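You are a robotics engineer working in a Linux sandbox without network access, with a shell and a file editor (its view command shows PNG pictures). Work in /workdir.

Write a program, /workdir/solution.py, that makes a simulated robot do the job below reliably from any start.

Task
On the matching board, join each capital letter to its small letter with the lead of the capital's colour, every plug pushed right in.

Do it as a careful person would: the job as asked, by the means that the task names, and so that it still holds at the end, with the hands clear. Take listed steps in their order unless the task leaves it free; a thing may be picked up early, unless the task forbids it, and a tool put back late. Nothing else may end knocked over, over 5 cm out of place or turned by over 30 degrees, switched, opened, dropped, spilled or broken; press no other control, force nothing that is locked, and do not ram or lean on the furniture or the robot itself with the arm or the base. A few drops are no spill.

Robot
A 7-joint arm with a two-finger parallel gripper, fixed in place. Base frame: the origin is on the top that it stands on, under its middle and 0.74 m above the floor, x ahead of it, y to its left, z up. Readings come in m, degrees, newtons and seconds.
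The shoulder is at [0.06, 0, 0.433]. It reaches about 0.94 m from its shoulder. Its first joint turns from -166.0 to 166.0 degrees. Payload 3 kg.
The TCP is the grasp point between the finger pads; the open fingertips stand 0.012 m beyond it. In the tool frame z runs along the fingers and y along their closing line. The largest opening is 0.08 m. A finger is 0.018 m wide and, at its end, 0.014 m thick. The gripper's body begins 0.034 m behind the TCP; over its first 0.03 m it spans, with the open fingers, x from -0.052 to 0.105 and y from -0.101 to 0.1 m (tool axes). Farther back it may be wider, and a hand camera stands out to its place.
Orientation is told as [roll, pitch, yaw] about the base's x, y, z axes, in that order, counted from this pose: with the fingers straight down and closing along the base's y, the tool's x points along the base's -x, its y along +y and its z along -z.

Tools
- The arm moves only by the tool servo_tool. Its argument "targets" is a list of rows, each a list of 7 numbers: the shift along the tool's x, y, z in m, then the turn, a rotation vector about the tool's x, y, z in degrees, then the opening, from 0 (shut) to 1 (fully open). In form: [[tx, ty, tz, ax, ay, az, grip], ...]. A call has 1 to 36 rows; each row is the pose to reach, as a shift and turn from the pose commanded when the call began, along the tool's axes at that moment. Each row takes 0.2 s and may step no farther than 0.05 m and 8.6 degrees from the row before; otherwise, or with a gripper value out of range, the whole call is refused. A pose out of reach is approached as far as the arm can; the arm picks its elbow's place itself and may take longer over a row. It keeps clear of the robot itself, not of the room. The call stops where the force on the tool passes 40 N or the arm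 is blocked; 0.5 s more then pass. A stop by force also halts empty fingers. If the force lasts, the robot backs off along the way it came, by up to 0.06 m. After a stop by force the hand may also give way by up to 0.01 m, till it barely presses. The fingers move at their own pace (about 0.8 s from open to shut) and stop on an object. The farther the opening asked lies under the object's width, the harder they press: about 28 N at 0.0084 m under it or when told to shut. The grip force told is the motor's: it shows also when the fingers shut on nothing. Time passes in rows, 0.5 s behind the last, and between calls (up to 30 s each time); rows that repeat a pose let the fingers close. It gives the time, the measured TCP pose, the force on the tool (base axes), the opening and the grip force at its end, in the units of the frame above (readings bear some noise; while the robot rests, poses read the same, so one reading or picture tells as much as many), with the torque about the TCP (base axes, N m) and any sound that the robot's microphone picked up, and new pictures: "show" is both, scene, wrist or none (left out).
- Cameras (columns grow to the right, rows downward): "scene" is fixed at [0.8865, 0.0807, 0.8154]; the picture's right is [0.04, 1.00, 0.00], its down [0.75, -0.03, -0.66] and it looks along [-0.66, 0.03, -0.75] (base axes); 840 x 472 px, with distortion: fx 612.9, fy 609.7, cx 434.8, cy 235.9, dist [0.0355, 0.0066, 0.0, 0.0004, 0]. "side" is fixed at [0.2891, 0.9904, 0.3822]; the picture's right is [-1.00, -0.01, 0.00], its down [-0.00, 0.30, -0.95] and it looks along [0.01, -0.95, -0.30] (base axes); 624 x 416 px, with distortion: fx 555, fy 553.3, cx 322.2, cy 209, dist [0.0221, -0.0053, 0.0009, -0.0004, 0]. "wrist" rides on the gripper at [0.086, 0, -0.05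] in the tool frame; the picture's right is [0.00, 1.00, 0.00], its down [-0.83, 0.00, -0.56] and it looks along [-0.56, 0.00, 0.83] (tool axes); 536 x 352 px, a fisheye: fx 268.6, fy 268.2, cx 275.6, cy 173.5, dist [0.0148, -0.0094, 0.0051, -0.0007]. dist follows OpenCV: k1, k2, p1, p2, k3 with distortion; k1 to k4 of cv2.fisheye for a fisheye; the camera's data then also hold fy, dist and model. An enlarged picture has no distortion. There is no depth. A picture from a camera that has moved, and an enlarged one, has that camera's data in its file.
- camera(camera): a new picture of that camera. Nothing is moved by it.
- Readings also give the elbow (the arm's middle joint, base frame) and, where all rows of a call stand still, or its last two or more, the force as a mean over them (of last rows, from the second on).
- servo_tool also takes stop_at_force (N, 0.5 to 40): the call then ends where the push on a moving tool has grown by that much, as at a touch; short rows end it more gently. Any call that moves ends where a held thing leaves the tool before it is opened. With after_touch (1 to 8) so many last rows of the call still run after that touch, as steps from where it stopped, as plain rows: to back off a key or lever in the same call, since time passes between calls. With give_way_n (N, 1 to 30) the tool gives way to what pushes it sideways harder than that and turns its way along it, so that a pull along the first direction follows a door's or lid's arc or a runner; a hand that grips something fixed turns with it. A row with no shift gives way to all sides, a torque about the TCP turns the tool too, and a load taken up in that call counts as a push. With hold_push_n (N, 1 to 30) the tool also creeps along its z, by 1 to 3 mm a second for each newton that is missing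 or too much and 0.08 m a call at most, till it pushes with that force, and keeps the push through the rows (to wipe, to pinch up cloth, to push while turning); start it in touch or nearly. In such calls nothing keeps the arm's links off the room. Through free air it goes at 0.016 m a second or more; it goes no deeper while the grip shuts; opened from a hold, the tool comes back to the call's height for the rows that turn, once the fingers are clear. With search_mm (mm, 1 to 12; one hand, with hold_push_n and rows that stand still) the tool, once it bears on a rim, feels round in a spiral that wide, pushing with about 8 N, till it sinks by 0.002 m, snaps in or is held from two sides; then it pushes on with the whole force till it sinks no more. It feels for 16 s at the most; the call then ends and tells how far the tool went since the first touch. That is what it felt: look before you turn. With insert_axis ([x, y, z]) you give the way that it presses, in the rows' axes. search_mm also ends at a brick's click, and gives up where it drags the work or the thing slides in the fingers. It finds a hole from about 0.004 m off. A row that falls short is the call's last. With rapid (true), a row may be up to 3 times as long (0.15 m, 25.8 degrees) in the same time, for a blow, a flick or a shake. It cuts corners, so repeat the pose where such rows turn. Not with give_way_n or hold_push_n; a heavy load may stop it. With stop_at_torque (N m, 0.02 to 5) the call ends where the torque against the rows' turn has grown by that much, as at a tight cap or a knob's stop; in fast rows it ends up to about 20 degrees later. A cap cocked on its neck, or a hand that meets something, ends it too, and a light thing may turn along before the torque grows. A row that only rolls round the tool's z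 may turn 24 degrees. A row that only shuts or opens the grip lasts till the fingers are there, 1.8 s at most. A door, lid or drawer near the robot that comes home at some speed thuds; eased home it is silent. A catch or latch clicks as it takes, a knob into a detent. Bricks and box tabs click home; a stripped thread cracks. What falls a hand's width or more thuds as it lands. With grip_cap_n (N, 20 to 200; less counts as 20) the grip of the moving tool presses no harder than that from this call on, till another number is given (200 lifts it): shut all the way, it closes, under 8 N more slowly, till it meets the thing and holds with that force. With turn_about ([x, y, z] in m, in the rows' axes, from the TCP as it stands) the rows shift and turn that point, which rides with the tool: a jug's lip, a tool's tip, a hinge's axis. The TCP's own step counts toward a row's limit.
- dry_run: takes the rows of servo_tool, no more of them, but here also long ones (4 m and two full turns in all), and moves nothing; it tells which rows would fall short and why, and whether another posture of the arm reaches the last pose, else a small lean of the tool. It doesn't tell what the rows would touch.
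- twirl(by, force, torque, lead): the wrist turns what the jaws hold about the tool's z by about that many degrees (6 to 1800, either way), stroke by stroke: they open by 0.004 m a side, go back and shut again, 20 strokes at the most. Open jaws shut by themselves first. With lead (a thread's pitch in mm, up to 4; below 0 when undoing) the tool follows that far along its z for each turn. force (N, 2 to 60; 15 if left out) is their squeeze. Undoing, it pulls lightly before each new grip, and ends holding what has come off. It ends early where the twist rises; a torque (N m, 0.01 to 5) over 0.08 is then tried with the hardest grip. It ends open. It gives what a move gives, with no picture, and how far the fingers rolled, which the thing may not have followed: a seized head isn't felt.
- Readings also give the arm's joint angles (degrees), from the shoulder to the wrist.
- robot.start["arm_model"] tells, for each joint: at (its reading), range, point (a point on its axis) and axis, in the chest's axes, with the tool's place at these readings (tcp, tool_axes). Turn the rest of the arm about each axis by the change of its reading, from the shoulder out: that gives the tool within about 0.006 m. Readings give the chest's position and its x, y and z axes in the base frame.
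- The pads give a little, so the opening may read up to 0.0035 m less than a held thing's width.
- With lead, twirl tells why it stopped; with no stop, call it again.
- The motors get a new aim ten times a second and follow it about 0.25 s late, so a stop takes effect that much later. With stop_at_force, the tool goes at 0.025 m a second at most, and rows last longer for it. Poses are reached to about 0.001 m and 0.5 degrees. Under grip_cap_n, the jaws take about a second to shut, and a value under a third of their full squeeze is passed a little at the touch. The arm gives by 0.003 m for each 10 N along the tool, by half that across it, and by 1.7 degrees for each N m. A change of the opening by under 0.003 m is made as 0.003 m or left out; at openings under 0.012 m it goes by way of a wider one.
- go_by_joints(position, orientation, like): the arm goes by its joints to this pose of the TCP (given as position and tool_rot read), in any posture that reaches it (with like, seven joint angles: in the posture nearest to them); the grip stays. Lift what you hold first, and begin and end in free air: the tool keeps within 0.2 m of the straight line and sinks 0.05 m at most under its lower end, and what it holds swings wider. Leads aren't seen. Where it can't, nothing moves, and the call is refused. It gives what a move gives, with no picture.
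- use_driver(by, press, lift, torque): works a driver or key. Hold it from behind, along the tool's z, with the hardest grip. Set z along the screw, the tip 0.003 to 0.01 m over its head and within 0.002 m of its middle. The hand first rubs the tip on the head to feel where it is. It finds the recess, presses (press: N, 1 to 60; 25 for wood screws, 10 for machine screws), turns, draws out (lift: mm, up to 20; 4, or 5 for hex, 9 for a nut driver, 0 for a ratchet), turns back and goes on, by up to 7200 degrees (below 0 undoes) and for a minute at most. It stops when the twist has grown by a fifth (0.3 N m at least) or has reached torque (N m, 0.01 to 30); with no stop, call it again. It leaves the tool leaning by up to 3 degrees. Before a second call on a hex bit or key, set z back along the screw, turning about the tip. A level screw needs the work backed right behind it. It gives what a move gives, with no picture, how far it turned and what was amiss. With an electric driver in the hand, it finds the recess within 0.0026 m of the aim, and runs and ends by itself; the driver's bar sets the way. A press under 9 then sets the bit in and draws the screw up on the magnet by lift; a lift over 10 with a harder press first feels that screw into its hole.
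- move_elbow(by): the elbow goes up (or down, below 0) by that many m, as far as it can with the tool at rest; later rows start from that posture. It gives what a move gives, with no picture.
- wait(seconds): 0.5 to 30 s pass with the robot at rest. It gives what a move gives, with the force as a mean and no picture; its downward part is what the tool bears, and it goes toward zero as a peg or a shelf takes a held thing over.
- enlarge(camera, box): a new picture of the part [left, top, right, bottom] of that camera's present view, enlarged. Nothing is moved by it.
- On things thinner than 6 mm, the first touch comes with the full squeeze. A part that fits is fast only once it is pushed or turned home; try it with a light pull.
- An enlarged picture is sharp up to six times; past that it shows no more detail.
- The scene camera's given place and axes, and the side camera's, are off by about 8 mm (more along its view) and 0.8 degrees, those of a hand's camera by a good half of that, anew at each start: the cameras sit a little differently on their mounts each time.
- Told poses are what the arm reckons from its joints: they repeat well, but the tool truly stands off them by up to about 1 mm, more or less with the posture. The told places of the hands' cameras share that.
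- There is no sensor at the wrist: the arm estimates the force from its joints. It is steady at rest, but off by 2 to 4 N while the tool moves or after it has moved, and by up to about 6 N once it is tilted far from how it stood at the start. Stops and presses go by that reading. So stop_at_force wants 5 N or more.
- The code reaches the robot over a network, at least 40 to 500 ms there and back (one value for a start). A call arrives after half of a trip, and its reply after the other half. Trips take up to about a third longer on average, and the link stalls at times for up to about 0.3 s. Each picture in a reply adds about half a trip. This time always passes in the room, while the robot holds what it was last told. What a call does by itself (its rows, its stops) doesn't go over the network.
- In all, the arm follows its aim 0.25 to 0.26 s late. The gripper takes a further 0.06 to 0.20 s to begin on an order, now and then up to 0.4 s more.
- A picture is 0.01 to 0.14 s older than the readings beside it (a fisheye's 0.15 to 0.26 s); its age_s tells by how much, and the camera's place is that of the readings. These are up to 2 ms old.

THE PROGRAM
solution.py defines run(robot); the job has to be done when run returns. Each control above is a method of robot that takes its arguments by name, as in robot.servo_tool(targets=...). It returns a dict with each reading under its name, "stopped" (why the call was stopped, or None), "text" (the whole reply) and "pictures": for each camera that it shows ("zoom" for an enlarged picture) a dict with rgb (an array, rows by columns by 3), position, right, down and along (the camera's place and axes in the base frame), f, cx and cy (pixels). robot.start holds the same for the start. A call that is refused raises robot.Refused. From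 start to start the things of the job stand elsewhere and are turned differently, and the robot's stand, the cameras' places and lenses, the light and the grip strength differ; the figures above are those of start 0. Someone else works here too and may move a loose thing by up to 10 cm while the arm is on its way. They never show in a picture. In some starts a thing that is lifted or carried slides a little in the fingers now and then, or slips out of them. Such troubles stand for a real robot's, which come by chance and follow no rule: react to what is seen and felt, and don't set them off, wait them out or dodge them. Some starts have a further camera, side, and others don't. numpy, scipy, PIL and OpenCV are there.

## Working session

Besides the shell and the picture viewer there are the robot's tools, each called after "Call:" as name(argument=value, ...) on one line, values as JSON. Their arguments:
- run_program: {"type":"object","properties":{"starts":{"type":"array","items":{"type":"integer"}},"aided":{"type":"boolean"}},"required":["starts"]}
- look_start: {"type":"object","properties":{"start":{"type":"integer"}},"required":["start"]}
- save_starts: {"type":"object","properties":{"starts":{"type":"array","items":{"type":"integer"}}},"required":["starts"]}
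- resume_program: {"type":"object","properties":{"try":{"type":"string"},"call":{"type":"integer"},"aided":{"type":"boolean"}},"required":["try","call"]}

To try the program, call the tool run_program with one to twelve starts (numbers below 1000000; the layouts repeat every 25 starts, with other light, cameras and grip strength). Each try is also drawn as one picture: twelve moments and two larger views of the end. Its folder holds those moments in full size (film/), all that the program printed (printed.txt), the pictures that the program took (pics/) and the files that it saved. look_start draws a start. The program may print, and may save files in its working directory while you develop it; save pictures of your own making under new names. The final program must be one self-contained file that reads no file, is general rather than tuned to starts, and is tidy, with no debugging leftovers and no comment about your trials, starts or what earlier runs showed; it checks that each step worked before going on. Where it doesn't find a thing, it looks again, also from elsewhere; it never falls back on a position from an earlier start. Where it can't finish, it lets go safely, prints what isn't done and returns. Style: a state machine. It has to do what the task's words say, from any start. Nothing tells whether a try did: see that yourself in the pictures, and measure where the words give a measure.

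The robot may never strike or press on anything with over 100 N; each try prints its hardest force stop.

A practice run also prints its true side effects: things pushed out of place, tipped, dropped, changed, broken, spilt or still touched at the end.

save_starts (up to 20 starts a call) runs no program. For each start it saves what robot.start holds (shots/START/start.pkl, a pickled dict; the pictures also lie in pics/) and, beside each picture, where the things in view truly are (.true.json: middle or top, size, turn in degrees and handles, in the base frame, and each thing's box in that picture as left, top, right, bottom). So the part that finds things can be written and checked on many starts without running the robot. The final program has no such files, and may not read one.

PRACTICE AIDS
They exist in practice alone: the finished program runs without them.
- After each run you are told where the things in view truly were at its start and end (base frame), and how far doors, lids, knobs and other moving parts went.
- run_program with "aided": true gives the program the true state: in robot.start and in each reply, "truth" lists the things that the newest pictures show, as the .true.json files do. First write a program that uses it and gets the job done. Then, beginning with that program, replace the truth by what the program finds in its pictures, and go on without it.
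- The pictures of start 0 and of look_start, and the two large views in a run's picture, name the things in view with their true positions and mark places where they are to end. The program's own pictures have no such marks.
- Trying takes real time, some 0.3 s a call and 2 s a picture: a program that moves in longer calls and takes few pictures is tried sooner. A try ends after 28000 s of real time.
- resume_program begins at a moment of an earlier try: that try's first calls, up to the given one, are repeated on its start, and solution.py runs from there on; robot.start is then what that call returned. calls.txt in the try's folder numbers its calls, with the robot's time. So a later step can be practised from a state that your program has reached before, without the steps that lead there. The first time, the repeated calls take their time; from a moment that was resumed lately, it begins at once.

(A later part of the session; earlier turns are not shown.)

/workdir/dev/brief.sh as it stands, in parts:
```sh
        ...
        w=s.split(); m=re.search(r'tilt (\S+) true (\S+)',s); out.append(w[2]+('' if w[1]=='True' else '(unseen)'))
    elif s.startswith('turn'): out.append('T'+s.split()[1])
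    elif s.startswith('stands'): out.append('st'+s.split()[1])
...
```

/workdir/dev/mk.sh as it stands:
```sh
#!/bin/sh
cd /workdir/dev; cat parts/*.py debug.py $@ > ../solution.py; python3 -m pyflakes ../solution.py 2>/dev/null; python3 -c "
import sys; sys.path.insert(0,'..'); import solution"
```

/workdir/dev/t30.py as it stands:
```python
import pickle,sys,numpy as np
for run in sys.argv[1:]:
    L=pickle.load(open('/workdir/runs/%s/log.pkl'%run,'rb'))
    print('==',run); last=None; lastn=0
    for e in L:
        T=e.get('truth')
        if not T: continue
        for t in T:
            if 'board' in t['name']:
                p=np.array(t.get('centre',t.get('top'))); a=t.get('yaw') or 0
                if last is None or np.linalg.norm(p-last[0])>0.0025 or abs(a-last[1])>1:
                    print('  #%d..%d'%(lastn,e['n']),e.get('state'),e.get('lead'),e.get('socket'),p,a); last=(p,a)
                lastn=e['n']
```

```bash
cd /workdir/runs; cat 023_start25/trace.txt | cut -c1-170
```

```text
#205 t358 release 
     stands 7.0 A [0.326, 0.06, 0.059]
#208 t360 pull_out 
     held True a48.9 grip[-5.4  0.8  4.9] tilt 1.2 true 3 gap 0.011
#215 t372 align 
     held True a52.3 grip[-5.3  0.4  4.5] tilt 3.2 true 4 gap 0.011
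#220 t379 enter 
     held True a51.7 grip[-5.1  0.5  4.5] tilt 0.9 true 1 gap 0.011
     #225 STOP 11: dF as much as was ask [0.3316, 0.0618, 0.0753] F [0.9, -1.1, 2.3]
     tip [ 0.3 -0.7 -3.9]
#226 t388 push 
     #227 STOP 10: dF as much as was ask heard snap [0.3311, 0.0615, 0.0633] F [2.5, -1.6, 3.1]
     tip [  0.3  -0.3 -14.1]
#227 t391 release 
     stands -0.5 A [0.325, 0.061, 0.052]
#230 t395 leave 
     under y<p b<g
#237 t409 seek yellow>B
     near (y [ 0.332 -0.213  0.004] az-82 dip-4) (y [ 0.372 -0.206  0.004] az-80 dip2) +1
#242 t418 approach 
     grasp cost 0.0 yaw -260 lean 50 open 0.023 -> (y [ 0.372 -0.206  0.004] az-81 dip1) [ -21   31    2  150 -118   52    0]
#250 t435 take 
     held True a49.6 grip[-8.1  0.5  6. ] tilt 90.5 true 92 gap 0.011
#259 t446 carry 
     trail az-100 c0.4
     turn 0 [  26   18   -4  147   12   56 -178]
#264 t464 align 
     held True a46.8 grip[-7.7  0.5  5.9] tilt 3.1 true 2 gap 0.011
#269 t471 enter 
     held True a46.2 grip[-7.5  0.6  5.8] tilt 0.8 true 0 gap 0.011
     tip [ 0.1 -0.5 -3.7]
#274 t478 push 
     #275 STOP 10: dF as much as was ask heard snap [0.3245, 0.1275, 0.062] F [1.0, -1.1, 2.5]
     tip [  0.   -0.2 -14.4]
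#275 t481 release 
     stands -0.5 B [0.315, 0.126, 0.052]
#278 t485 leave 
     under p<y b<g
#284 t498 seek yellow>b
     near (y [ 0.288 -0.109  0.005] az-79 dip0) +1
#289 t506 approach 
     grasp cost 0.3 yaw -259 lean 50 open 0.023 -> (y [ 0.288 -0.108  0.005] az-80 dip2) [ -14   30    9  157 -110   56    7]
LIMIT
real 189 t525 home [0, 1, 2, 3] press0:5
```

```bash
cd /workdir/dev; cat > lim.py <<'E'
LIMIT = 1800
STOP = lambda j: j.tries['seek', j.socket] > 5 or j.tries['regrip', j.socket] > 4
E
./mk.sh lim.py
```

```text
(no output)
```

Call:
run_program(starts=[52,53,54,55,56,62,63,66,67,68,69,74], aided=true)

```text
start 52: the program ran to its end; ended at 547 s after 275 calls; force stops 0; side effects: pressed on wally- with the arm or base; picture: runs/024_start52/film.png
truly, at the start (base frame, m): pink lead middle [0.297, 0.024, 0.004]; pink plug middle [0.273, -0.09, 0.01], turned -44.0 degrees; pink plug middle [0.258, -0.081, 0.006], turned 8.0 degrees; yellow lead middle [0.263, -0.136, 0.003]; yellow plug middle [0.31, -0.243, 0.006], turned 8.0 degrees; yellow plug middle [0.27, -0.251, 0.006], turned 12.0 degrees; green lead middle [0.443, -0.108, 0.004]; green plug middle [0.445, -0.224, 0.006], turned -10.0 degrees; green plug middle [0.405, -0.217, 0.007], turned -13.0 degrees; blue lead middle [0.482, 0.413, 0.004]; blue plug middle [0.382, 0.355, 0.006], turned -72.0 degrees; blue plug middle [0.369, 0.394, 0.007], turned -74.0 degrees; matching board middle [0.295, 0.149, 0.021], turned 85.0 degrees
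truly, at the end (base frame, m): pink lead middle [0.256, -0.021, 0.048]; pink plug middle [0.22, -0.087, 0.009], turned 13.0 degrees; pink plug middle [0.179, -0.087, 0.014], turned 38.0 degrees; yellow lead middle [0.189, -0.374, 0.009]; yellow plug middle [0.295, -0.421, 0.006], turned 101.0 degrees; yellow plug middle [0.158, -0.331, 0.006], turned 42.0 degrees; green lead middle [0.212, 0.258, 0.054]; green plug middle [0.281, 0.131, 0.052], turned 129.0 degrees; green plug middle [0.202, 0.441, 0.006], turned 0.0 degrees; blue lead middle [0.185, 0.275, 0.047]; blue plug middle [0.288, 0.197, 0.052], turned 129.0 degrees; blue plug middle [0.129, 0.429, 0.006], turned 22.0 degrees; matching board middle [0.3, 0.097, 0.02], turned 85.0 degrees
LIMIT
real 632 t547 home [2, 3] seek0:6

start 53: the program ran to its end; ended at 1287 s after 626 calls; force stops 0; side effects: none; picture: runs/024_start53/film.png
truly, at the start (base frame, m): pink lead middle [0.172, 0.017, 0.003]; pink plug middle [0.219, -0.088, 0.006], turned 14.0 degrees; pink plug middle [0.181, -0.101, 0.006], turned 14.0 degrees; yellow lead middle [0.253, -0.098, 0.007]; yellow plug middle [0.317, -0.194, 0.006], turned 23.0 degrees; yellow plug middle [0.28, -0.21, 0.006], turned 23.0 degrees; green lead middle [0.348, -0.088, 0.004]; green plug middle [0.428, -0.172, 0.006], turned 32.0 degrees; green plug middle [0.393, -0.194, 0.007], turned 30.0 degrees; blue lead middle [0.347, 0.44, 0.004]; blue plug middle [0.236, 0.472, 0.006], turned -118.0 degrees; blue plug middle [0.255, 0.509, 0.007], turned -120.0 degrees; matching board middle [0.247, 0.219, 0.021], turned 78.0 degrees
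truly, at the end (base frame, m): pink lead middle [0.32, 0.069, 0.067]; pink plug middle [0.305, 0.087, 0.052], turned -172.0 degrees; pink plug middle [0.337, 0.162, 0.052], turned 144.0 degrees; yellow lead middle [0.217, 0.139, 0.047]; yellow plug middle [0.29, 0.151, 0.052], turned 158.0 degrees; yellow plug middle [0.299, 0.097, 0.047], turned 106.0 degrees; green lead middle [0.256, 0.134, 0.077]; green plug middle [0.275, 0.215, 0.052], turned 145.0 degrees; green plug middle [0.352, 0.098, 0.052], turned 109.0 degrees; blue lead middle [0.235, 0.216, 0.079]; blue plug middle [0.321, 0.226, 0.052], turned -121.0 degrees; blue plug middle [0.259, 0.279, 0.052], turned 146.0 degrees; matching board middle [0.304, 0.188, 0.02], turned 104.0 degrees
LIMIT
real 1778 t1287 home [0, 1, 2, 3, 4, 5, 6] seek0:4 regrip0:2 seek7:6 regrip7:2

start 54: the program ran to its end; ended at 1015 s after 534 calls; force stops 0; side effects: none; picture: runs/024_start54/film.png
truly, at the start (base frame, m): pink lead middle [0.184, 0.002, 0.004]; pink plug middle [0.258, -0.097, 0.006], turned 30.0 degrees; pink plug middle [0.198, -0.11, 0.007], turned 16.0 degrees; yellow lead middle [0.255, -0.066, 0.004]; yellow plug middle [0.269, -0.182, 0.006], turned -2.0 degrees; yellow plug middle [0.229, -0.18, 0.006], turned 1.0 degrees; green lead middle [0.437, -0.057, 0.004]; green plug middle [0.431, -0.174, 0.006], turned -14.0 degrees; green plug middle [0.391, -0.163, 0.007], turned -17.0 degrees; blue lead middle [0.452, 0.412, 0.004]; blue plug middle [0.336, 0.407, 0.006], turned -98.0 degrees; blue plug middle [0.342, 0.448, 0.007], turned -102.0 degrees
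truly, at the end (base frame, m): pink lead middle [0.249, 0.172, 0.124]; pink plug middle [0.32, 0.19, 0.052], turned -61.0 degrees; pink plug middle [0.272, 0.124, 0.052], turned 171.0 degrees; yellow lead middle [0.249, 0.285, 0.071]; yellow plug middle [0.272, 0.19, 0.052], turned 163.0 degrees; yellow plug middle [0.319, 0.322, 0.052], turned -82.0 degrees; green lead middle [0.237, 0.175, 0.071]; green plug middle [0.272, 0.256, 0.052], turned 133.0 degrees; green plug middle [0.32, 0.125, 0.052], turned 102.0 degrees; blue lead middle [0.229, 0.271, 0.095]; blue plug middle [0.271, 0.322, 0.052], turned 128.0 degrees; blue plug middle [0.319, 0.257, 0.052], turned 42.0 degrees; matching board middle [0.294, 0.223, 0.02], turned 90.0 degrees
real 1519 t1015 home [0, 1, 2, 3, 4, 5, 6, 7] regrip0:2 seek7:3 regrip7:3

start 55: the program ran to its end; ended at 1032 s after 539 calls; force stops 0; side effects: lead blue is still touched; picture: runs/024_start55/film.png
truly, at the start (base frame, m): pink lead middle [0.25, -0.042, 0.004]; pink plug middle [0.203, -0.148, 0.006], turned -36.0 degrees; pink plug middle [0.17, -0.125, 0.006], turned -36.0 degrees; yellow lead middle [0.246, -0.051, 0.006]; yellow plug middle [0.286, -0.159, 0.006], turned 10.0 degrees; yellow plug middle [0.246, -0.166, 0.006], turned 10.0 degrees; green lead middle [0.466, -0.068, 0.004]; green plug middle [0.454, -0.184, 0.006], turned -17.0 degrees; green plug middle [0.415, -0.171, 0.007], turned -20.0 degrees; blue lead middle [0.327, 0.375, 0.003]; blue plug middle [0.216, 0.413, 0.006], turned -121.0 degrees; blue plug middle [0.238, 0.449, 0.007], turned -123.0 degrees; matching board middle [0.243, 0.209, 0.021], turned 104.0 degrees
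truly, at the end (base frame, m): pink lead middle [0.246, 0.107, 0.073]; pink plug middle [0.246, 0.107, 0.052], turned 167.0 degrees; pink plug middle [0.277, 0.182, 0.054], turned 73.0 degrees; yellow lead middle [0.21, 0.216, 0.107]; yellow plug middle [0.247, 0.311, 0.052], turned -154.0 degrees; yellow plug middle [0.23, 0.171, 0.052], turned -101.0 degrees; green lead middle [0.241, 0.217, 0.102]; green plug middle [0.215, 0.236, 0.053], turned 141.0 degrees; green plug middle [0.292, 0.118, 0.052], turned 22.0 degrees; blue lead middle [0.171, 0.238, 0.099]; blue plug middle [0.262, 0.246, 0.052], turned -132.0 degrees; blue plug middle [0.2, 0.3, 0.052], turned 140.0 degrees; matching board middle [0.244, 0.208, 0.02], turned 103.0 degrees
real 1445 t1032 home [0, 1, 2, 3, 4, 5, 6, 7] seek1:2 seek7:2

start 56: the program ran to its end; ended at 1029 s after 473 calls; force stops 0; side effects: none; picture: runs/024_start56/film.png
truly, at the start (base frame, m): pink lead middle [0.126, -0.359, 0.004]; pink plug middle [0.213, -0.436, 0.006], turned 37.0 degrees; pink plug middle [0.18, -0.461, 0.007], turned 34.0 degrees; yellow lead middle [0.435, -0.378, 0.008]; yellow plug middle [0.462, -0.492, 0.006], turned 5.0 degrees; yellow plug middle [0.419, -0.492, 0.006], turned -1.0 degrees; green lead middle [0.431, -0.474, 0.004]; green plug middle [0.403, -0.587, 0.006], turned -24.0 degrees; green plug middle [0.367, -0.571, 0.006], turned -24.0 degrees; blue lead middle [0.326, 0.011, 0.004]; blue plug middle [0.21, 0.001, 0.006], turned -97.0 degrees; blue plug middle [0.215, 0.042, 0.007], turned -99.0 degrees; matching board middle [0.296, -0.204, 0.02], turned 92.0 degrees
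truly, at the end (base frame, m): pink lead middle [0.32, -0.288, 0.088]; pink plug middle [0.323, -0.236, 0.052], turned -112.0 degrees; pink plug middle [0.276, -0.303, 0.052], turned 94.0 degrees; yellow lead middle [0.304, -0.101, 0.098]; yellow plug middle [0.32, -0.104, 0.052], turned 49.0 degrees; yellow plug middle [0.301, -0.137, 0.046], turned -62.0 degrees; green lead middle [0.243, -0.262, 0.073]; green plug middle [0.273, -0.172, 0.052], turned 174.0 degrees; green plug middle [0.324, -0.302, 0.052], turned -176.0 degrees; blue lead middle [0.242, -0.146, 0.06]; blue plug middle [0.321, -0.17, 0.052], turned 174.0 degrees; blue plug middle [0.271, -0.106, 0.052], turned 130.0 degrees; matching board middle [0.296, -0.204, 0.02], turned 91.0 degrees
real 1479 t1029 home [0, 1, 2, 3, 4, 5, 6, 7] seek4:2

start 62: the program ran to its end; ended at 921 s after 512 calls; force stops 0; side effects: none; picture: runs/024_start62/film.png
truly, at the start (base frame, m): pink lead middle [0.225, -0.088, 0.004]; pink plug middle [0.256, -0.201, 0.006], turned 4.0 degrees; pink plug middle [0.214, -0.203, 0.007], turned 1.0 degrees; yellow lead middle [0.311, -0.046, 0.004]; yellow plug middle [0.327, -0.161, 0.006], turned -3.0 degrees; yellow plug middle [0.286, -0.158, 0.007], turned -6.0 degrees; green lead middle [0.379, -0.011, 0.005]; green plug middle [0.427, -0.117, 0.006], turned 13.0 degrees; green plug middle [0.388, -0.126, 0.006], turned 12.0 degrees; blue lead middle [0.406, 0.509, 0.004]; blue plug middle [0.327, 0.424, 0.006], turned -55.0 degrees; blue plug middle [0.303, 0.458, 0.007], turned -57.0 degrees
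truly, at the end (base frame, m): pink lead middle [0.264, 0.083, 0.062]; pink plug middle [0.273, 0.109, 0.046], turned 23.0 degrees; pink plug middle [0.336, 0.149, 0.052], turned 93.0 degrees; yellow lead middle [0.284, 0.25, 0.073]; yellow plug middle [0.289, 0.16, 0.053], turned 112.0 degrees; yellow plug middle [0.364, 0.278, 0.052], turned 141.0 degrees; green lead middle [0.269, 0.129, 0.079]; green plug middle [0.321, 0.084, 0.052], turned 149.0 degrees; green plug middle [0.303, 0.224, 0.052], turned 123.0 degrees; blue lead middle [0.267, 0.246, 0.086]; blue plug middle [0.318, 0.288, 0.052], turned 114.0 degrees; blue plug middle [0.35, 0.213, 0.052], turned 84.0 degrees; matching board middle [0.318, 0.187, 0.02], turned 77.0 degrees
Traceback (most recent call last):
  File "solution.py", line 1943, in _run
    try: state = state()
                 ~~~~~^^
  File "solution.py", line 1445, in choose
    + (best_trail(self.room, self.clutter, lead, index)[0] if index in self.capitals else 0.0)
       ~~~~~~~~~~^^^^^^^^^^^^^^^^^^^^^^^^^^^^^^^^^^^^^^
  File "solution.py", line 1929, in best_trail
    r = _bt(*a)
  File "solution.py", line 1214, in best_trail
    return min(((cost(way), way) for way in ways), key=lambda entry: entry[0])
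  File "solution.py", line 1214, in <genexpr>
    return min(((cost(way), way) for way in ways), key=lambda entry: entry[0])
                 ~~~~^^^^^
  File "solution.py", line 1209, in cost
    covered = (segment_gap(empty, socket, cord[-1]) < 0.025).sum()
               ~~~~~~~~~~~^^^^^^^^^^^^^^^^^^^^^^^^^
  File "solution.py", line 106, in segment_gap
    part = np.clip((points - start) @ way / max(way @ way, 1e-12), 0.0, 1.0)
                    ~~~~~~~^~~~~~~
ValueError: operands could not be broadcast together with shapes (0,) (3,) 

real 1290 t921 home [1, 2, 3, 4, 5, 6, 7] seek5:2 pull0:2

start 63: the program ran to its end; ended at 745 s after 360 calls; force stops 0; side effects: none; picture: runs/024_start63/film.png
truly, at the start (base frame, m): pink lead middle [0.189, -0.1, 0.003]; pink plug middle [0.251, -0.199, 0.006], turned 20.0 degrees; pink plug middle [0.212, -0.213, 0.007], turned 17.0 degrees; yellow lead middle [0.21, 0.046, 0.004]; yellow plug middle [0.237, -0.066, 0.006], turned 1.0 degrees; yellow plug middle [0.181, -0.07, 0.006], turned -10.0 degrees; green lead middle [0.331, -0.085, 0.004]; green plug middle [0.4, -0.179, 0.006], turned 25.0 degrees; green plug middle [0.362, -0.196, 0.007], turned 22.0 degrees; blue lead middle [0.462, 0.411, 0.004]; blue plug middle [0.346, 0.417, 0.006], turned -105.0 degrees; blue plug middle [0.356, 0.457, 0.007], turned -107.0 degrees; matching board middle [0.285, 0.221, 0.02], turned 118.0 degrees
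truly, at the end (base frame, m): pink lead middle [0.265, 0.021, 0.044]; pink plug middle [0.309, -0.126, 0.007], turned -171.0 degrees; pink plug middle [0.312, 0.123, 0.054], turned -180.0 degrees; yellow lead middle [0.182, -0.017, 0.003]; yellow plug middle [0.282, -0.063, 0.006], turned 50.0 degrees; yellow plug middle [0.28, -0.079, 0.006], turned 57.0 degrees; green lead middle [0.138, 0.247, 0.043]; green plug middle [0.25, 0.24, 0.052], turned 162.0 degrees; green plug middle [0.04, 0.367, 0.006], turned -143.0 degrees; blue lead middle [0.111, 0.321, 0.043]; blue plug middle [0.219, 0.298, 0.052], turned 142.0 degrees; blue plug middle [0.021, 0.446, 0.006], turned -144.0 degrees; matching board middle [0.285, 0.221, 0.02], turned 118.0 degrees
LIMIT
real 1369 t745 home [0, 2, 3] seek0:2 seek1:6

start 66: the program ran to its end; ended at 888 s after 465 calls; force stops 0; side effects: lead yellow b is still touched; lead yellow is still touched; lead blue is still touched; picture: runs/024_start66/film.png
truly, at the start (base frame, m): pink lead middle [0.226, 0.05, 0.004]; pink plug middle [0.222, -0.066, 0.006], turned -12.0 degrees; pink plug middle [0.183, -0.058, 0.006], turned -15.0 degrees; yellow lead middle [0.258, -0.025, 0.004]; yellow plug middle [0.32, -0.123, 0.006], turned 22.0 degrees; yellow plug middle [0.283, -0.138, 0.006], turned 22.0 degrees; green lead middle [0.392, -0.03, 0.004]; green plug middle [0.405, -0.145, 0.006], turned -5.0 degrees; green plug middle [0.364, -0.142, 0.007], turned -8.0 degrees; blue lead middle [0.312, 0.577, 0.004]; blue plug middle [0.227, 0.498, 0.006], turned -58.0 degrees; blue plug middle [0.206, 0.533, 0.007], turned -61.0 degrees; matching board middle [0.237, 0.25, 0.021], turned 105.0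 degrees
truly, at the end (base frame, m): pink lead middle [0.269, 0.128, 0.067]; pink plug middle [0.244, 0.148, 0.052], turned -168.0 degrees; pink plug middle [0.273, 0.224, 0.052], turned -177.0 degrees; yellow lead middle [0.303, 0.307, 0.058]; yellow plug middle [0.227, 0.212, 0.052], turned 174.0 degrees; yellow plug middle [0.417, 0.36, 0.006], turned 91.0 degrees; green lead middle [0.221, 0.198, 0.083]; green plug middle [0.209, 0.275, 0.052], turned 156.0 degrees; green plug middle [0.29, 0.161, 0.052], turned -61.0 degrees; blue lead middle [0.137, 0.278, 0.073]; blue plug middle [0.191, 0.339, 0.052], turned 156.0 degrees; blue plug middle [0.087, 0.348, 0.008], turned -146.0 degrees; matching board middle [0.239, 0.249, 0.02], turned 105.0 degrees
LIMIT
real 1822 t888 home [0, 1, 2, 3, 4, 5] seek0:2 seek7:2 regrip7:5

start 67: the program ran to its end; ended at 1002 s after 497 calls; force stops 2, the hardest at 73 N; side effects: lead yellow a is still touched; picture: runs/024_start67/film.png
truly, at the start (base frame, m): pink lead middle [0.234, 0.05, 0.004]; pink plug middle [0.228, -0.066, 0.006], turned -4.0 degrees; pink plug middle [0.189, -0.057, 0.006], turned -14.0 degrees; yellow lead middle [0.284, -0.024, 0.005]; yellow plug middle [0.29, -0.14, 0.006], turned -8.0 degrees; yellow plug middle [0.25, -0.136, 0.006], turned 174.0 degrees; green lead middle [0.405, -0.028, 0.004]; green plug middle [0.413, -0.144, 0.006], turned -8.0 degrees; green plug middle [0.372, -0.139, 0.007], turned -10.0 degrees; blue lead middle [0.325, 0.443, 0.004]; blue plug middle [0.209, 0.436, 0.006], turned -98.0 degrees; blue plug middle [0.215, 0.477, 0.007], turned -101.0 degrees; matching board middle [0.282, 0.207, 0.021], turned 114.0 degrees
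truly, at the end (base frame, m): pink lead middle [0.393, -0.041, 0.024]; pink plug middle [0.368, -0.208, 0.006], turned -20.0 degrees; pink plug middle [0.336, 0.064, 0.052], turned -127.0 degrees; yellow lead middle [0.337, 0.024, 0.051]; yellow plug middle [0.283, -0.116, 0.006], turned -173.0 degrees; yellow plug middle [0.3, 0.119, 0.052], turned -67.0 degrees; green lead middle [0.168, 0.251, 0.04]; green plug middle [0.263, 0.174, 0.052], turned 164.0 degrees; green plug middle [0.117, 0.423, 0.006], turned 24.0 degrees; blue lead middle [0.135, 0.285, 0.034]; blue plug middle [0.026, 0.433, 0.006], turned 40.0 degrees; blue plug middle [0.227, 0.229, 0.052], turned 155.0 degrees; matching board middle [0.3, 0.158, 0.02], turned 124.0 degrees
LIMIT
real 1533 t1002 home [0, 1, 2, 3] seek1:2 regrip1:3 seek7:3 regrip7:5

start 68: the program ran to its end; ended at 561 s after 273 calls; force stops 0; side effects: lead pink b is still touched; picture: runs/024_start68/film.png
truly, at the start (base frame, m): pink lead middle [0.255, 0.09, 0.005]; pink plug middle [0.306, -0.017, 0.006], turned 71.0 degrees; pink plug middle [0.254, -0.027, 0.006], turned 10.0 degrees; yellow lead middle [0.3, -0.041, 0.004]; yellow plug middle [0.264, -0.151, 0.006], turned -26.0 degrees; yellow plug middle [0.228, -0.133, 0.006], turned -26.0 degrees; green lead middle [0.379, -0.047, 0.004]; green plug middle [0.37, -0.163, 0.006], turned -16.0 degrees; green plug middle [0.33, -0.151, 0.007], turned -19.0 degrees; blue lead middle [0.347, 0.488, 0.004]; blue plug middle [0.232, 0.506, 0.006], turned -110.0 degrees; blue plug middle [0.247, 0.545, 0.007], turned -113.0 degrees; matching board middle [0.303, 0.27, 0.021], turned 64.0 degrees
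truly, at the end (base frame, m): pink lead middle [0.515, 0.121, 0.007]; pink plug middle [0.504, 0.301, 0.006], turned 11.0 degrees; pink plug middle [0.424, -0.031, 0.009], turned 165.0 degrees; yellow lead middle [0.234, 0.27, 0.055]; yellow plug middle [0.31, 0.204, 0.052], turned 165.0 degrees; yellow plug middle [0.119, 0.352, 0.007], turned -150.0 degrees; green lead middle [0.259, 0.376, 0.038]; green plug middle [0.318, 0.269, 0.052], turned 127.0 degrees; green plug middle [0.116, 0.467, 0.006], turned -125.0 degrees; blue lead middle [0.277, 0.445, 0.032]; blue plug middle [0.325, 0.335, 0.052], turned 127.0 degrees; blue plug middle [0.14, 0.551, 0.006], turned -130.0 degrees; matching board middle [0.336, 0.234, 0.02], turned 83.0 degrees; bead tray middle [0.18, -0.05, -0.207], turned 90.0 degrees
LIMIT
real 725 t561 home [1, 2, 3] seek3:2 regrip0:5

start 69: the program ran to its end; ended at 1191 s after 545 calls; force stops 1, the hardest at 42 N; side effects: none; picture: runs/024_start69/film.png
truly, at the start (base frame, m): pink lead middle [0.182, -0.435, 0.004]; pink plug middle [0.243, -0.534, 0.006], turned 20.0 degrees; pink plug middle [0.204, -0.548, 0.007], turned 18.0 degrees; yellow lead middle [0.3, -0.433, 0.004]; yellow plug middle [0.329, -0.545, 0.006], turned 3.0 degrees; yellow plug middle [0.288, -0.547, 0.007], turned 0.0 degrees; green lead middle [0.449, -0.357, 0.004]; green plug middle [0.409, -0.466, 0.006], turned -32.0 degrees; green plug middle [0.374, -0.444, 0.007], turned -34.0 degrees; blue lead middle [0.306, 0.062, 0.004]; blue plug middle [0.196, 0.023, 0.006], turned -82.0 degrees; blue plug middle [0.19, 0.064, 0.007], turned -85.0 degrees; matching board middle [0.267, -0.16, 0.02], turned 86.0 degrees
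truly, at the end (base frame, m): pink lead middle [0.206, -0.233, 0.087]; pink plug middle [0.24, -0.257, 0.052], turned 124.0 degrees; pink plug middle [0.292, -0.194, 0.052], turned 98.0 degrees; yellow lead middle [0.225, -0.123, 0.112]; yellow plug middle [0.3, -0.063, 0.052], turned -173.0 degrees; yellow plug middle [0.244, -0.191, 0.052], turned 106.0 degrees; green lead middle [0.246, -0.219, 0.099]; green plug middle [0.288, -0.26, 0.052], turned 147.0 degrees; green plug middle [0.248, -0.125, 0.052], turned 134.0 degrees; blue lead middle [0.266, -0.037, 0.098]; blue plug middle [0.296, -0.128, 0.052], turned -143.0 degrees; blue plug middle [0.252, -0.06, 0.052], turned 128.0 degrees; matching board middle [0.268, -0.16, 0.02], turned 86.0 degrees
real 1495 t1191 home [0, 1, 2, 3, 4, 5, 6, 7] seek4:4

start 74: the program ran to its end; ended at 1031 s after 565 calls; force stops 2, the hardest at 42 N; side effects: lead blue is still touched; picture: runs/024_start74/film.png
truly, at the start (base frame, m): pink lead middle [0.208, -0.021, 0.004]; pink plug middle [0.24, -0.133, 0.006], turned 4.0 degrees; pink plug middle [0.199, -0.136, 0.007], turned 1.0 degrees; yellow lead middle [0.399, 0.016, 0.003]; yellow plug middle [0.415, -0.097, 0.006], turned -4.0 degrees; yellow plug middle [0.363, -0.097, 0.007], turned -16.0 degrees; green lead middle [0.357, -0.08, 0.005]; green plug middle [0.326, -0.192, 0.006], turned -27.0 degrees; green plug middle [0.291, -0.174, 0.006], turned -29.0 degrees; blue lead middle [0.291, 0.451, 0.004]; blue plug middle [0.175, 0.454, 0.006], turned -103.0 degrees; blue plug middle [0.184, 0.494, 0.007], turned -106.0 degrees; matching board middle [0.266, 0.219, 0.02], turned 105.0 degrees
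truly, at the end (base frame, m): pink lead middle [0.263, 0.105, 0.06]; pink plug middle [0.275, 0.115, 0.056], turned 138.0 degrees; pink plug middle [0.303, 0.191, 0.052], turned 120.0 degrees; yellow lead middle [0.211, 0.251, 0.093]; yellow plug middle [0.257, 0.178, 0.052], turned 136.0 degrees; yellow plug middle [0.266, 0.318, 0.052], turned 124.0 degrees; green lead middle [0.239, 0.14, 0.066]; green plug middle [0.321, 0.128, 0.052], turned -71.0 degrees; green plug middle [0.239, 0.241, 0.052], turned 155.0 degrees; blue lead middle [0.202, 0.234, 0.105]; blue plug middle [0.285, 0.255, 0.052], turned -77.0 degrees; blue plug middle [0.221, 0.305, 0.052], turned 149.0 degrees; matching board middle [0.269, 0.216, 0.02], turned 106.0 degrees
Not done: no plug is pushed home at A.
real 1669 t1031 home [1, 2, 3, 4, 5, 6, 7] seek3:2 pull0:5
```

```bash
cd /workdir/dev; sed -i "s/    elif s.startswith('turn')/    elif s.startswith('laid'): out.append(re.sub(r' +',' ',s[5:]))\n    elif s.startswith('trail'): out.append(s.split()[1])\n    elif s.startswith('turn')/" brief.sh; ./brief.sh 024_start{52,53,56,62} | cut -c1-420; python3 t30.py 024_start{52,53,67,68,74,66}
```

```text
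== 024_start52
{board [0.2962 0.1485 0.0413] 85.4 table [-0.2   -0.455  0.555  0.655]} 
#17 t31 blue>D: n2 g0.0/l50 a48.4 az136 T0 a45.0 a42.7 <snap> st-0.5 
#64 t118 green>C: n2 g0.0/l50 a47.5 az109 T0 a46.9 a46.4 <snap> st-0.5 
#111 t207 pink>A: n2 g8.5/l-20/CORD [#129 RELAY] [ 0.289 -0.043 0.04 ] yaw 69 [#129 SET_DOWN] [#130 LET_GO] [#131 BACK_OFF] 
#135 t263 pink>A: n3 g0.0/l38/NONE [#146 BACK_OFF] 
#151 t290 pink>A: n3 g3.2/l39/NONE [#162 BACK_OFF] 
#167 t318 yellow>B: n2 g0.6/l50 a48.3 az114 !!#188 STOP 22: the arm was blocked; the commanded pose is now the  [0.2 [#188 RELAY] !!#190 STOP 4: the arm was blocked (forearm on something outside);  [0.2 [ 0.286 -0.175 0.507] yaw -269 [#190 SET_DOWN] SHORT#193 [#193 LET_GO] <thud> [#194 BACK_OFF] 
#199 t386 pink>A: n2 g8.2/l35 [#218 RELAY] [ 0.152 -0.346 0.518] yaw 40 [#222 SET_DOWN] [#222 LET_GO] <thud, thud> [#223 BACK_OFF] 
#228 t439 pink>A: n2 g0.9/l50 a48.8 az-84 T0 [#252 REGAIN_BOARD] az-95 T0 a27.6 [#261 RELAY] !!#263 STOP 4: the arm was blocked (upper arm on something outside) [0.2 [ 0.261 -0.099 0.519] yaw -209 [#263 SET_DOWN] !!#264 STOP 10: the arm was blocked (upper arm on something outside [0.2 [#264 LET_GO] <thud> [#265 BACK_OFF] 
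#270 t539 pink>A: n2 {LIMIT} {real 632 t547 home [2, 3] seek0:6}
== 024_start53
{board [0.2491 0.2179 0.0405] 78.0 table [-0.19  -0.405  0.515  0.645]} 
#19 t35 blue>D: n2 g0.0/l50 a45.2 az141 T0 a43.5 a43.5 <snap> st-0.5 
#67 t133 green>C: n2 g0.6/l50 a50.4 az147 T0 a48.7 a48.1 <snap> st-0.25 
#113 t229 pink>A: n2 g6.8/l-30 a-18.8 [#138 RELAY] [ 0.396 -0.202 0.017] yaw 80 [#146 REGRIP] a49.4 az-57 [#155 RELAY] [ 0.397 -0.196 0.041] yaw 79 [#155 SET_DOWN] [#156 LET_GO] [#157 BACK_OFF] SHORT#159 JUMP 
#163 t340 pink>A: n1 g6.5/l20 a23.2 [#183 RELAY] SHORT#186 [ 0.267 -0.192 0.52 ] yaw -48 [#186 SET_DOWN] SHORT#187 [#187 LET_GO] <thud, thud, thud, thud> [#188 BACK_OFF] 
#192 t403 pink>A: n2 g5.7/l20 a12.6 [#212 RELAY] [ 0.361 -0.27 0.014] yaw 80 [#219 REGRIP] {descend True dz 0.0050} [#226 LET_GO] [#227 BACK_OFF] 
#232 t485 pink>A: n1 g0.0/l50 a49.6 az-73 T0 a48.5 a48.5 <snap> st-0.25 
#283 t583 yellow>B: n2 g0.0/l50 a49.1 az128 T0 a47.4 a48.6 <snap> st-0.5 
#331 t683 yellow>b: n1 g4.2/l-30 a-20.1 [#353 RELAY] [0.096 0.376 0.04 ] yaw -67 [#353 SET_DOWN] [#354 LET_GO] [#355 BACK_OFF] 
#360 t747 yellow>b: n1 g4.9/l35 a38.3 [#381 RELAY] [0.046 0.255 0.016] yaw 80 [#388 REGRIP] a65.4 [#398 RELAY] [0.047 0.255 0.015] yaw 80 [#403 REGRIP] a46.5 [#411 RELAY] [0.046 0.257 0.038] yaw 80 [#414 SET_DOWN] [#415 LET_GO] [#416 BACK_OFF] 
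#420 t867 pink>a: <thud> n1 g0.9/l50 a49.9 T0 a49.3 a47.0 <snap> st0.5 
#468 t961 green>c: n1 g0.8/l50 a49.8 T5 a48.1 a47.5 <snap> st-0.5 
#516 t1061 blue>d: n1 g0.4/l50 a49.4 T0 a48.8 a48.2 <snap> st-0.25 
#564 t1158 yellow>b: n0 n0 n1 g6.6/l-30/NONE [#582 BACK_OFF] 
#587 t1209 yellow>b: n1 g7.8/l0/NONE [#599 BACK_OFF] 
#604 t1244 yellow>b: n1 g9.2/l-15/NONE [#616 BACK_OFF] 
#621 t1279 yellow>b: n1 {LIMIT} {real 1778 t1287 home [0, 1, 2, 3, 4, 5, 6] seek0:4 regrip0:2 seek7:6 regrip7:2}
== 024_start56
{board [ 0.2988 -0.2034  0.0406] 91.8 table [-0.2   -0.66   0.52   0.455]} 
#18 t36 blue>D: n2 g1.1/l50 a46.7 az80 T0 a46.7 a44.5 <snap> st-0.25 
#67 t141 pink>A: n2 g1.6/l50 a49.0 az173 T0 a49.5 a49.0 <snap> st-0.25 
#118 t256 green>C: n2 g0.6/l50 a49.6 az-124 T0 a49.6 a49.6 <snap> st-0.5 
#167 t361 yellow>B: n2 g0.7/l50 a47.9 az-142 <thud> T0 a47.9 a46.8 <snap> st-0.5 
#215 t467 yellow>b: n1 g1.4/l50 a49.5 <pop> T0 a50.7 a50.7 <snap> st0.75 
#262 t567 green>c: n1 g3.9/l-15 a-11.2 [#284 RELAY] [ 0.04 -0.284 0.015] yaw -0 [#290 REGRIP] !!#292 STOP 12: the arm was blocked (forearm on something outside); [0.0 [#292 BACK_OFF] SHORT#294 JUMP 
#298 t652 green>c: n1 g0.0/l50 a49.8 T-5 a49.3 a50.4 <snap> st-0.75 
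#341 t746 pink>a: n1 g3.9/l35 a35.8 [#361 RELAY] [ 0.074 -0.318 0.016] yaw 20 [#366 REGRIP] a49.5 T-20 a48.4 a49.0 <snap> st-0.25 
#397 t866 blue>d: n1 g0.7/l50 a47.9 T0 a50.2 {cord at [0.0028 0.003 ] [0.682  0.7314]} [#430 SWEEP] a50.2 a50.2 <snap> st-0.25 [#456 INSPECT] st-0.75 st5.75 st-0.25 stNone st0.5 st0.75 st0.5 st0.0 st-0.75 st-2.0 [#472 FINISH] {real 1479 t1029 home [0, 1, 2, 3, 4, 5, 6, 7] seek4:2}
== 024_start62
{board [0.2912 0.2071 0.0394] 62.6 table [-0.2   -0.415  0.515  0.645]} 
#20 t34 blue>D: n2 g0.3/l50 a48.9 az129 T0 a47.1 a47.7 <snap> st0.0 
#65 t117 yellow>B: n2 g0.0/l50 a47.5 az120 T0 a47.5 a48.0 <snap> st-0.5 
#108 t202 green>C: n2 g0.0/l50 a45.2 az123 T0 a44.1 a44.6 <snap> st0.0 
#156 t292 pink>A: n2 g1.1/l50 a48.7 az-72 T0 a49.3 a48.1 <snap> st-0.25 
#202 t383 pink>a: n1 g4.2/l-30 a-13.0 [#224 RELAY] [ 0.313 -0.071 0.018] yaw -240 [#230 REGRIP] !!#232 STOP 12: the arm was blocked (forearm on something outside); [0.3 [#232 BACK_OFF] 
#237 t450 pink>a: JUMP n1 g0.9/l50 a48.9 T0 a50.1 a48.3 [#275 WITHDRAW] a49.5 [#281 WITHDRAW] a50.1 [#288 WITHDRAW] a48.9 [#294 WITHDRAW] a48.9 <snap> st-0.25 
#311 t572 green>c: n1 g1.3/l50 a51.9 T-10 a49.1 a49.1 [#347 WITHDRAW] a49.1 [#353 WITHDRAW] a49.1 <snap> st-0.25 
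#370 t674 yellow>b: n1 g0.0/l50 a43.0 T0 a43.0 a42.4 <snap> st-0.25 
#421 t766 blue>d: n1 g0.4/l50 a51.7 T0 a49.9 a49.4 <snap> st0.0 [#467 INSPECT] st-1.75 st3.0 st0.0 st4.5 st-0.5 st-1.75 st0.25 st-0.25 st1.0 st5.25 [#481 REVISIT] stNone {pinched} [#487 PULL_OUT] <pop> a50.0(unseen) stNone {pinched} [#495 PULL_OUT] stNone {pinched} [#502 PRESS] {Traceback (most recent call last):} {File "solution.py", line 1943, in _run} {try: state = state()} {~~~~~^^} {File "solution.py", line 1445
== 024_start52
  #0..4 study None None [0.295 0.149 0.021] 85.0
  #119..134 overlook 0 0 [0.292 0.146 0.021] 83.0
  #210..227 overlook 0 0 [0.291 0.132 0.021] 84.0
  #247..252 align 0 0 [0.3   0.097 0.02 ] 85.0
== 024_start53
  #0..6 study None None [0.247 0.219 0.021] 78.0
  #138..155 take 0 0 [0.275 0.2   0.02 ] 92.0
  #411..419 overlook 1 7 [0.304 0.188 0.02 ] 104.0
== 024_start67
  #0..5 study None None [0.282 0.207 0.021] 114.0
  #136..150 take 0 0 [0.312 0.173 0.022] 129.0
  #210..217 align 1 1 [0.3   0.158 0.02 ] 124.0
== 024_start68
  #0..4 study None None [0.303 0.27  0.021] 64.0
  #203..221 take 0 0 [0.336 0.234 0.02 ] 83.0
== 024_start74
  #0..5 study None None [0.266 0.219 0.02 ] 105.0
  #492..496 pull_out 0 0 [0.269 0.217 0.026] 106.0
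  #496..499 release 0 0 [0.269 0.216 0.02 ] 106.0
  #499..503 pull_out 0 0 [0.269 0.217 0.027] 106.0
  #503..506 release 0 0 [0.269 0.216 0.02 ] 106.0
  #529..533 pull_out 0 0 [0.269 0.217 0.028] 106.0
  #533..536 release 0 0 [0.269 0.216 0.02 ] 106.0
  #536..540 pull_out 0 0 [0.269 0.217 0.027] 106.0
  #540..543 release 0 0 [0.269 0.216 0.02 ] 106.0
== 024_start66
  #0..5 study None None [0.237 0.25  0.021] 105.0
```

```bash
cd /workdir/dev; ./brief.sh 024_start{54,55,63,66,67,68,69,74} | grep -vE '^#[0-9]+ t[0-9]+ [a-z]+>.: n[12] g[0-9.]+/l50 a[0-9.]+ (az-?[0-9]+ )?T-?[0-9]+ a[0-9.]+ a[0-9.]+ <snap> st[-0-9.]+ *$' | cut -c1-520
```

```text
== 024_start54
{board [0.2966 0.2237 0.04  ] 90.1 table [-0.2   -0.41   0.515  0.65 ]} 
#64 t120 green>C: n2 g0.0/l50 a48.1 az141 T0 a45.8 a45.8 [#100 WITHDRAW] a45.8 <snap> st-0.5 
#115 t216 pink>A: n2 g6.1/l-30 {descend True dz 0.0019} a-17.1 [#137 RELAY] [ 0.109 -0.279 0.02 ] yaw 0 [#145 REGRIP] a49.0 [#154 RELAY] [ 0.109 -0.28 0.015] yaw 0 [#162 REGRIP] a50.1 az-72 T0 a50.1 a51.2 <snap> st-0.25 
#244 t484 yellow>b: n1 g5.4/l-30 a-12.6 [#266 RELAY] [0.074 0.352 0.019] yaw 20 [#274 REGRIP] {descend True dz 0.0037} a51.2 [#284 RELAY] [0.075 0.35 0.02 ] yaw -0 [#290 REGRIP] {descend False dz 0.0069} [#293 BACK_OFF] 
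#298 t590 yellow>b: n1 g6.4/l35 a34.3 [#318 RELAY] [0.073 0.285 0.015] yaw 60 [#323 REGRIP] {descend False dz 0.0055} [#328 BACK_OFF] 
#473 t914 yellow>b: n1 g1.9/l50 a52.0 T0 a49.1 a48.5 <snap> st-0.25 [#520 INSPECT] st-1.0 st0.25 st4.75 st4.0 st0.0 st0.5 st-0.25 st-0.5 st0.0 st0.25 [#533 FINISH] {real 1519 t1015 home [0, 1, 2, 3, 4, 5, 6, 7] regrip0:2 seek7:3 regrip7:3}
== 024_start55
{board [0.2447 0.2081 0.0404] 103.3 table [-0.2   -0.425  0.52   0.65 ]} 
#18 t33 blue>D: n2 g3.8/l0 a22.4 [#37 RELAY] [0.24 0.477 0.019] yaw -200 [#45 REGRIP] a49.4 az151 T0 a48.3 a48.3 <snap> st-0.5 
#81 t162 pink>A: n2 g6.5/l35 a40.9 [#103 RELAY] [ 0.275 -0.26 0.017] yaw -180 [#112 REGRIP] a50.1 az-68 T0 a48.4 a49.5 <snap> st0.25 
#152 t311 green>C: n2 g0.0/l50 a49.6 az127 T0 a47.3 a45.0 [#187 WITHDRAW] a44.4 [#193 WITHDRAW] a44.4 [#200 WITHDRAW] a44.4 [#205 WITHDRAW] a44.4 st5.0 [#216 PRESS] <snap> st0.75 
#228 t445 yellow>B: n2 g6.4/l35 a37.7 [#247 RELAY] !!#250 STOP 4: the arm was blocked (forearm on something outside);  [0.1 [ 0.19 -0.193 0.518] yaw -55 [#250 SET_DOWN] !!#251 STOP 13: the arm was blocked (forearm on something outside); [0.2 [#251 LET_GO] <thud, thud> [#252 BACK_OFF] 
#257 t506 yellow>B: n3 g0.0/l50 a49.7 az-80 T0 a50.2 a49.1 <snap> st-0.75 
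#306 t601 yellow>b: n1 g0.2/l50 a51.8 [#327 RELAY] [ 0.311 -0.101 0.04 ] yaw -243 [#327 SET_DOWN] [#328 LET_GO] [#329 BACK_OFF] 
#377 t735 green>c: n0 n1 g1.1/l50 a50.1 T-5 a50.1 a49.5 <snap> st-0.25 
#477 t921 blue>d: n0 n1 g0.9/l50 a49.7 T0 a49.1 a48.5 <snap> st0.0 JUMP [#528 INSPECT] st-2.0 st0.5 st1.0 st0.5 st-0.25 st0.5 st2.0 st0.25 [#538 FINISH] {real 1445 t1032 home [0, 1, 2, 3, 4, 5, 6, 7] seek1:2 seek7:2}
== 024_start63
{board [0.2862 0.2217 0.04  ] 118.1 table [-0.2  -0.4   0.51  0.65]} 
#18 t30 blue>D: n2 g3.7/l20 a19.9 [#39 RELAY] [0.275 0.467 0.014] yaw -200 [#47 REGRIP] a51.1 az148 T0 a50.6 a50.6 <snap> st0.0 
#79 t146 pink>A: n2 g3.8/l0 a-1.3 [#101 RELAY] [ 0.249 -0.197 0.038] yaw -250 [#101 SET_DOWN] [#102 LET_GO] [#103 BACK_OFF] 
#156 t296 pink>A: n2 g3.9/l0 a-0.8 [#177 RELAY] [ 0.247 -0.231 0.013] yaw 60 [#185 REGRIP] a50.1 az-92 T0 a46.7 a45.5 st1.5 
#222 t427 yellow>B: n2 g9.5/l-20/CORD [#242 RELAY] [ 0.211 -0.06 0.041] yaw -194 [#242 SET_DOWN] [#243 LET_GO] [#244 BACK_OFF] 
#249 t491 yellow>B: n2 g10.8/l-20/CORD [#267 RELAY] [ 0.209 -0.054 0.041] yaw -170 [#267 SET_DOWN] [#268 LET_GO] [#269 BACK_OFF] 
#275 t553 yellow>B: n2 g9.8/l20/CORD [#293 RELAY] [ 0.23 -0.022 0.04 ] yaw -42 [#293 SET_DOWN] [#294 LET_GO] [#295 BACK_OFF] 
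#300 t611 yellow>B: n2 g11.0/l-20/CORD [#321 RELAY] [ 0.226 -0.051 0.04 ] yaw -196 [#321 SET_DOWN] [#322 LET_GO] [#323 BACK_OFF] 
#329 t675 yellow>B: n2 g12.6/l20/CORD [#348 RELAY] [ 0.238 -0.027 0.04 ] yaw -41 [#348 SET_DOWN] [#349 LET_GO] [#350 BACK_OFF] 
#355 t738 yellow>B: n2 {LIMIT} {real 1369 t745 home [0, 2, 3] seek0:2 seek1:6}
== 024_start66
{board [0.2395 0.2499 0.0404] 104.5 table [-0.2   -0.365  0.52   0.65 ]} 
#109 t208 pink>A: n2 g7.3/l35 a48.0 [#130 RELAY] [ 0.387 -0.055 0.028] yaw 80 [#138 REGRIP] [#140 BACK_OFF] 
#285 t540 green>c: n1 g4.6/l-15 a7.4 [#307 RELAY] [-0.03 0.36 0.019] yaw 0 [#315 REGRIP] {descend True dz 0.0035} a51.9 T-10 a51.3 a51.9 [#336 WITHDRAW] a51.3 <snap> st-1.0 
#353 t678 yellow>b: n1 g5.0/l-15 a18.4 [#375 RELAY] [0.356 0.394 0.018] yaw -20 [#383 REGRIP] a30.1 [#391 RELAY] [0.355 0.394 0.017] yaw -20 [#396 REGRIP] a70.5 [#404 RELAY] [0.355 0.393 0.015] yaw -20 [#408 REGRIP] a51.3 [#416 RELAY] [0.355 0.394 0.015] yaw -20 [#421 REGRIP] {descend True dz 0.0038} [#430 LET_GO] [#431 BACK_OFF] 
#436 t834 yellow>b: n1 g4.0/l35 a36.0 [#459 RELAY] [0.415 0.36 0.016] yaw -180 {LIMIT} {real 1822 t888 home [0, 1, 2, 3, 4, 5] seek0:2 seek7:2 regrip7:5}
== 024_start67
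{board [0.2837 0.2087 0.0407] 114.4 table [-0.2   -0.405  0.515  0.65 ]} 
#114 t224 pink>A: n2 g7.9/l35 a33.6 [#136 RELAY] [ 0.384 -0. 0.019] yaw -100 [#142 REGRIP] {descend True dz 0.0035} a48.1 az-69 T0 [#158 REGAIN_BOARD] az-90 T0 a49.3 a48.7 <snap> st0.0 
#188 t384 yellow>B: n2 g0.0/l50 a45.4 az-96 T0 [#217 REGAIN_BOARD] az-92 T0 a29.4 a30.0 !!#232 STOP 2: the force on the tool passed its limit at 73 N (the  [0.3 [#233 WITHDRAW] a30.0 [#237 WITHDRAW] a30.0 [#241 WITHDRAW] a30.0 [#245 WITHDRAW] a29.4 !!#248 STOP 3: the force on the tool passed its limit at 40 N (the  [0.3 [#249 WITHDRAW] a30.5 [#251 RELAY] !!#255 STOP 9: the arm was blocked; the commanded pose is now the m [0.2 [ 0.248 -0.143 0.519] yaw 42 [#255 SET_DOWN] !!#256 STOP 13: the arm was blocked; the comm
#262 t524 yellow>B: n2 g4.9/l35 a42.3 [#282 RELAY] [ 0.312 -0.103 0.016] yaw -140 [#289 REGRIP] a68.8 [#300 RELAY] [ 0.311 -0.103 0.015] yaw -140 [#308 REGRIP] a67.7 [#316 RELAY] [ 0.312 -0.103 0.015] yaw -140 [#324 REGRIP] a62.6 az-92 T0 a66.6 a67.2 <snap> st-0.5 
#361 t736 yellow>b: n1 g4.5/l0 a8.3 [#381 RELAY] [ 0.301 -0.05 0.038] yaw 17 [#381 SET_DOWN] [#382 LET_GO] [#383 BACK_OFF] 
#388 t793 yellow>b: n1 g6.2/l0 a5.6 [#409 RELAY] [ 0.303 -0.051 0.038] yaw 44 [#409 SET_DOWN] [#410 LET_GO] [#411 BACK_OFF] 
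#416 t848 yellow>b: n1 g7.0/l20 a27.8 [#437 RELAY] [ 0.279 -0.095 0.016] yaw -260 [#442 REGRIP] {descend True dz 0.0040} a43.4 [#450 RELAY] [ 0.279 -0.095 0.019] yaw -260 [#456 REGRIP] a72.8 [#464 RELAY] [ 0.279 -0.096 0.016] yaw -260 [#469 REGRIP] a59.2 [#478 RELAY] [ 0.279 -0.095 0.015] yaw -260 [#482 REGRIP] a55.9 [#493 RELAY] [ 0.279 -0.095 0.017] yaw -260 {LIMIT} {real 1533 t1002 home [0, 1, 2, 3] seek1:2 regrip1:3 seek7:3 regrip7:5}
== 024_start68
{board [0.3054 0.2699 0.0408] 63.9 table [-0.195 -0.37   0.57   0.655]} 
#18 t32 blue>D: n2 g0.3/l50/NONE [#30 BACK_OFF] 
#35 t62 blue>D: n2 g0.9/l50 a49.7 az139 T0 a46.2 a48.0 [#71 WITHDRAW] a48.0 <snap> st-0.25 
#181 t346 pink>A: n2 g7.6/l-30 a-30.3(unseen) [#203 RELAY] [ 0.425 -0.026 0.017] yaw 80 [#210 REGRIP] a27.9 [#221 RELAY] [ 0.427 -0.025 0.016] yaw 80 [#228 REGRIP] a68.0 [#236 RELAY] [ 0.426 -0.025 0.015] yaw 80 [#243 REGRIP] a68.2 [#251 RELAY] [ 0.426 -0.025 0.015] yaw 80 [#258 REGRIP] a67.9 [#266 RELAY] [ 0.425 -0.025 0.015] yaw 80 {LIMIT} {real 725 t561 home [1, 2, 3] seek3:2 regrip0:5}
== 024_start69
JUMP {board [ 0.269  -0.1595  0.0399] 86.4 table [-0.2  -0.66  0.51  0.45]} 
#167 t379 green>C: n2 g0.1/l50 a45.4 az-136 T0 a48.2 a46.0 [#202 WITHDRAW] a45.4 <snap> st-0.25 
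#218 t490 green>c: n1 g6.9/l-30 a-21.0 [#239 RELAY] [ 0.047 -0.332 0.04 ] yaw -253 [#239 SET_DOWN] [#240 LET_GO] [#241 BACK_OFF] 
#247 t555 green>c: n1 g2.1/l50 a48.5 [#269 RELAY] [ 0.028 -0.326 0.041] yaw 53 [#269 SET_DOWN] [#270 LET_GO] [#271 BACK_OFF] 
#322 t718 green>c: n1 g4.6/l50 a48.9 [#341 RELAY] [ 0.021 -0.328 0.041] yaw 45 [#341 SET_DOWN] [#342 LET_GO] [#343 BACK_OFF] 
#390 t871 blue>d: n0 n1 g0.9/l50 a48.6 T0 a49.8 a49.8 <snap> st0.0 
#444 t992 green>c: n1 g2.6/l50 a49.6 T0 a49.6 a49.6 st4.5 [#482 PRESS] st4.75 [#488 PRESS] st5.25 [#496 PRESS] !!#500 STOP 8: the force on the tool passed its limit at 42 N (the  [0.2 st5.25 [#503 PULL_OUT] a51.7 a51.1 a51.1 <snap> st-1.0 [#530 INSPECT] st-2.0 st6.0 st0.5 st-1.0 st-1.25 st-1.0 st-1.5 st-1.25 st0.0 [#544 FINISH] {real 1495 t1191 home [0, 1, 2, 3, 4, 5, 6, 7] seek4:4}
== 024_start74
{board [0.2684 0.2198 0.0413] 104.2 table [-0.195 -0.41   0.515  0.645]} 
#19 t35 blue>D: n0 n2 g4.1/l20/NONE [#35 BACK_OFF] 
#40 t70 blue>D: n2 g1.0/l50 a44.1 az146 T0 a41.8 a47.5 [#75 WITHDRAW] a44.1 <snap> st-0.75 
#144 t266 pink>A: n2 g4.8/l-30 a-21.6 [#168 RELAY] [ 0.115 -0.315 0.017] yaw 0 [#175 REGRIP] a48.3 az-85 T0 a48.9 a46.0 [#202 WITHDRAW] a48.3 [#208 WITHDRAW] a47.7 st5.25 [#219 PRESS] <snap> st-0.25 
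#420 t793 blue>d: n0 n1 g0.3/l50 a49.7 T0 a50.2 a49.7 <snap> st-0.25 [#472 INSPECT] st-1.25 st0.0 stNone st-1.75 st-1.25 st1.0 st1.0 st-0.5 st3.75 [#485 REVISIT] stNone {pinched} [#492 PULL_OUT] a50.0(unseen) stNone {pinched} [#499 PULL_OUT] a50.0(unseen) stNone {pinched} [#506 PRESS] !!#511 STOP 9: the force on the tool passed its limit at 40 N (the  [0.2 stNone {pinched} [#514 PRESS] !!#519 STOP 8: the force on the tool passed its limit at 42 N (the  [0.2 stNone {pinched} [#522 PRESS] stNone {pinched} [#529 PULL_
```

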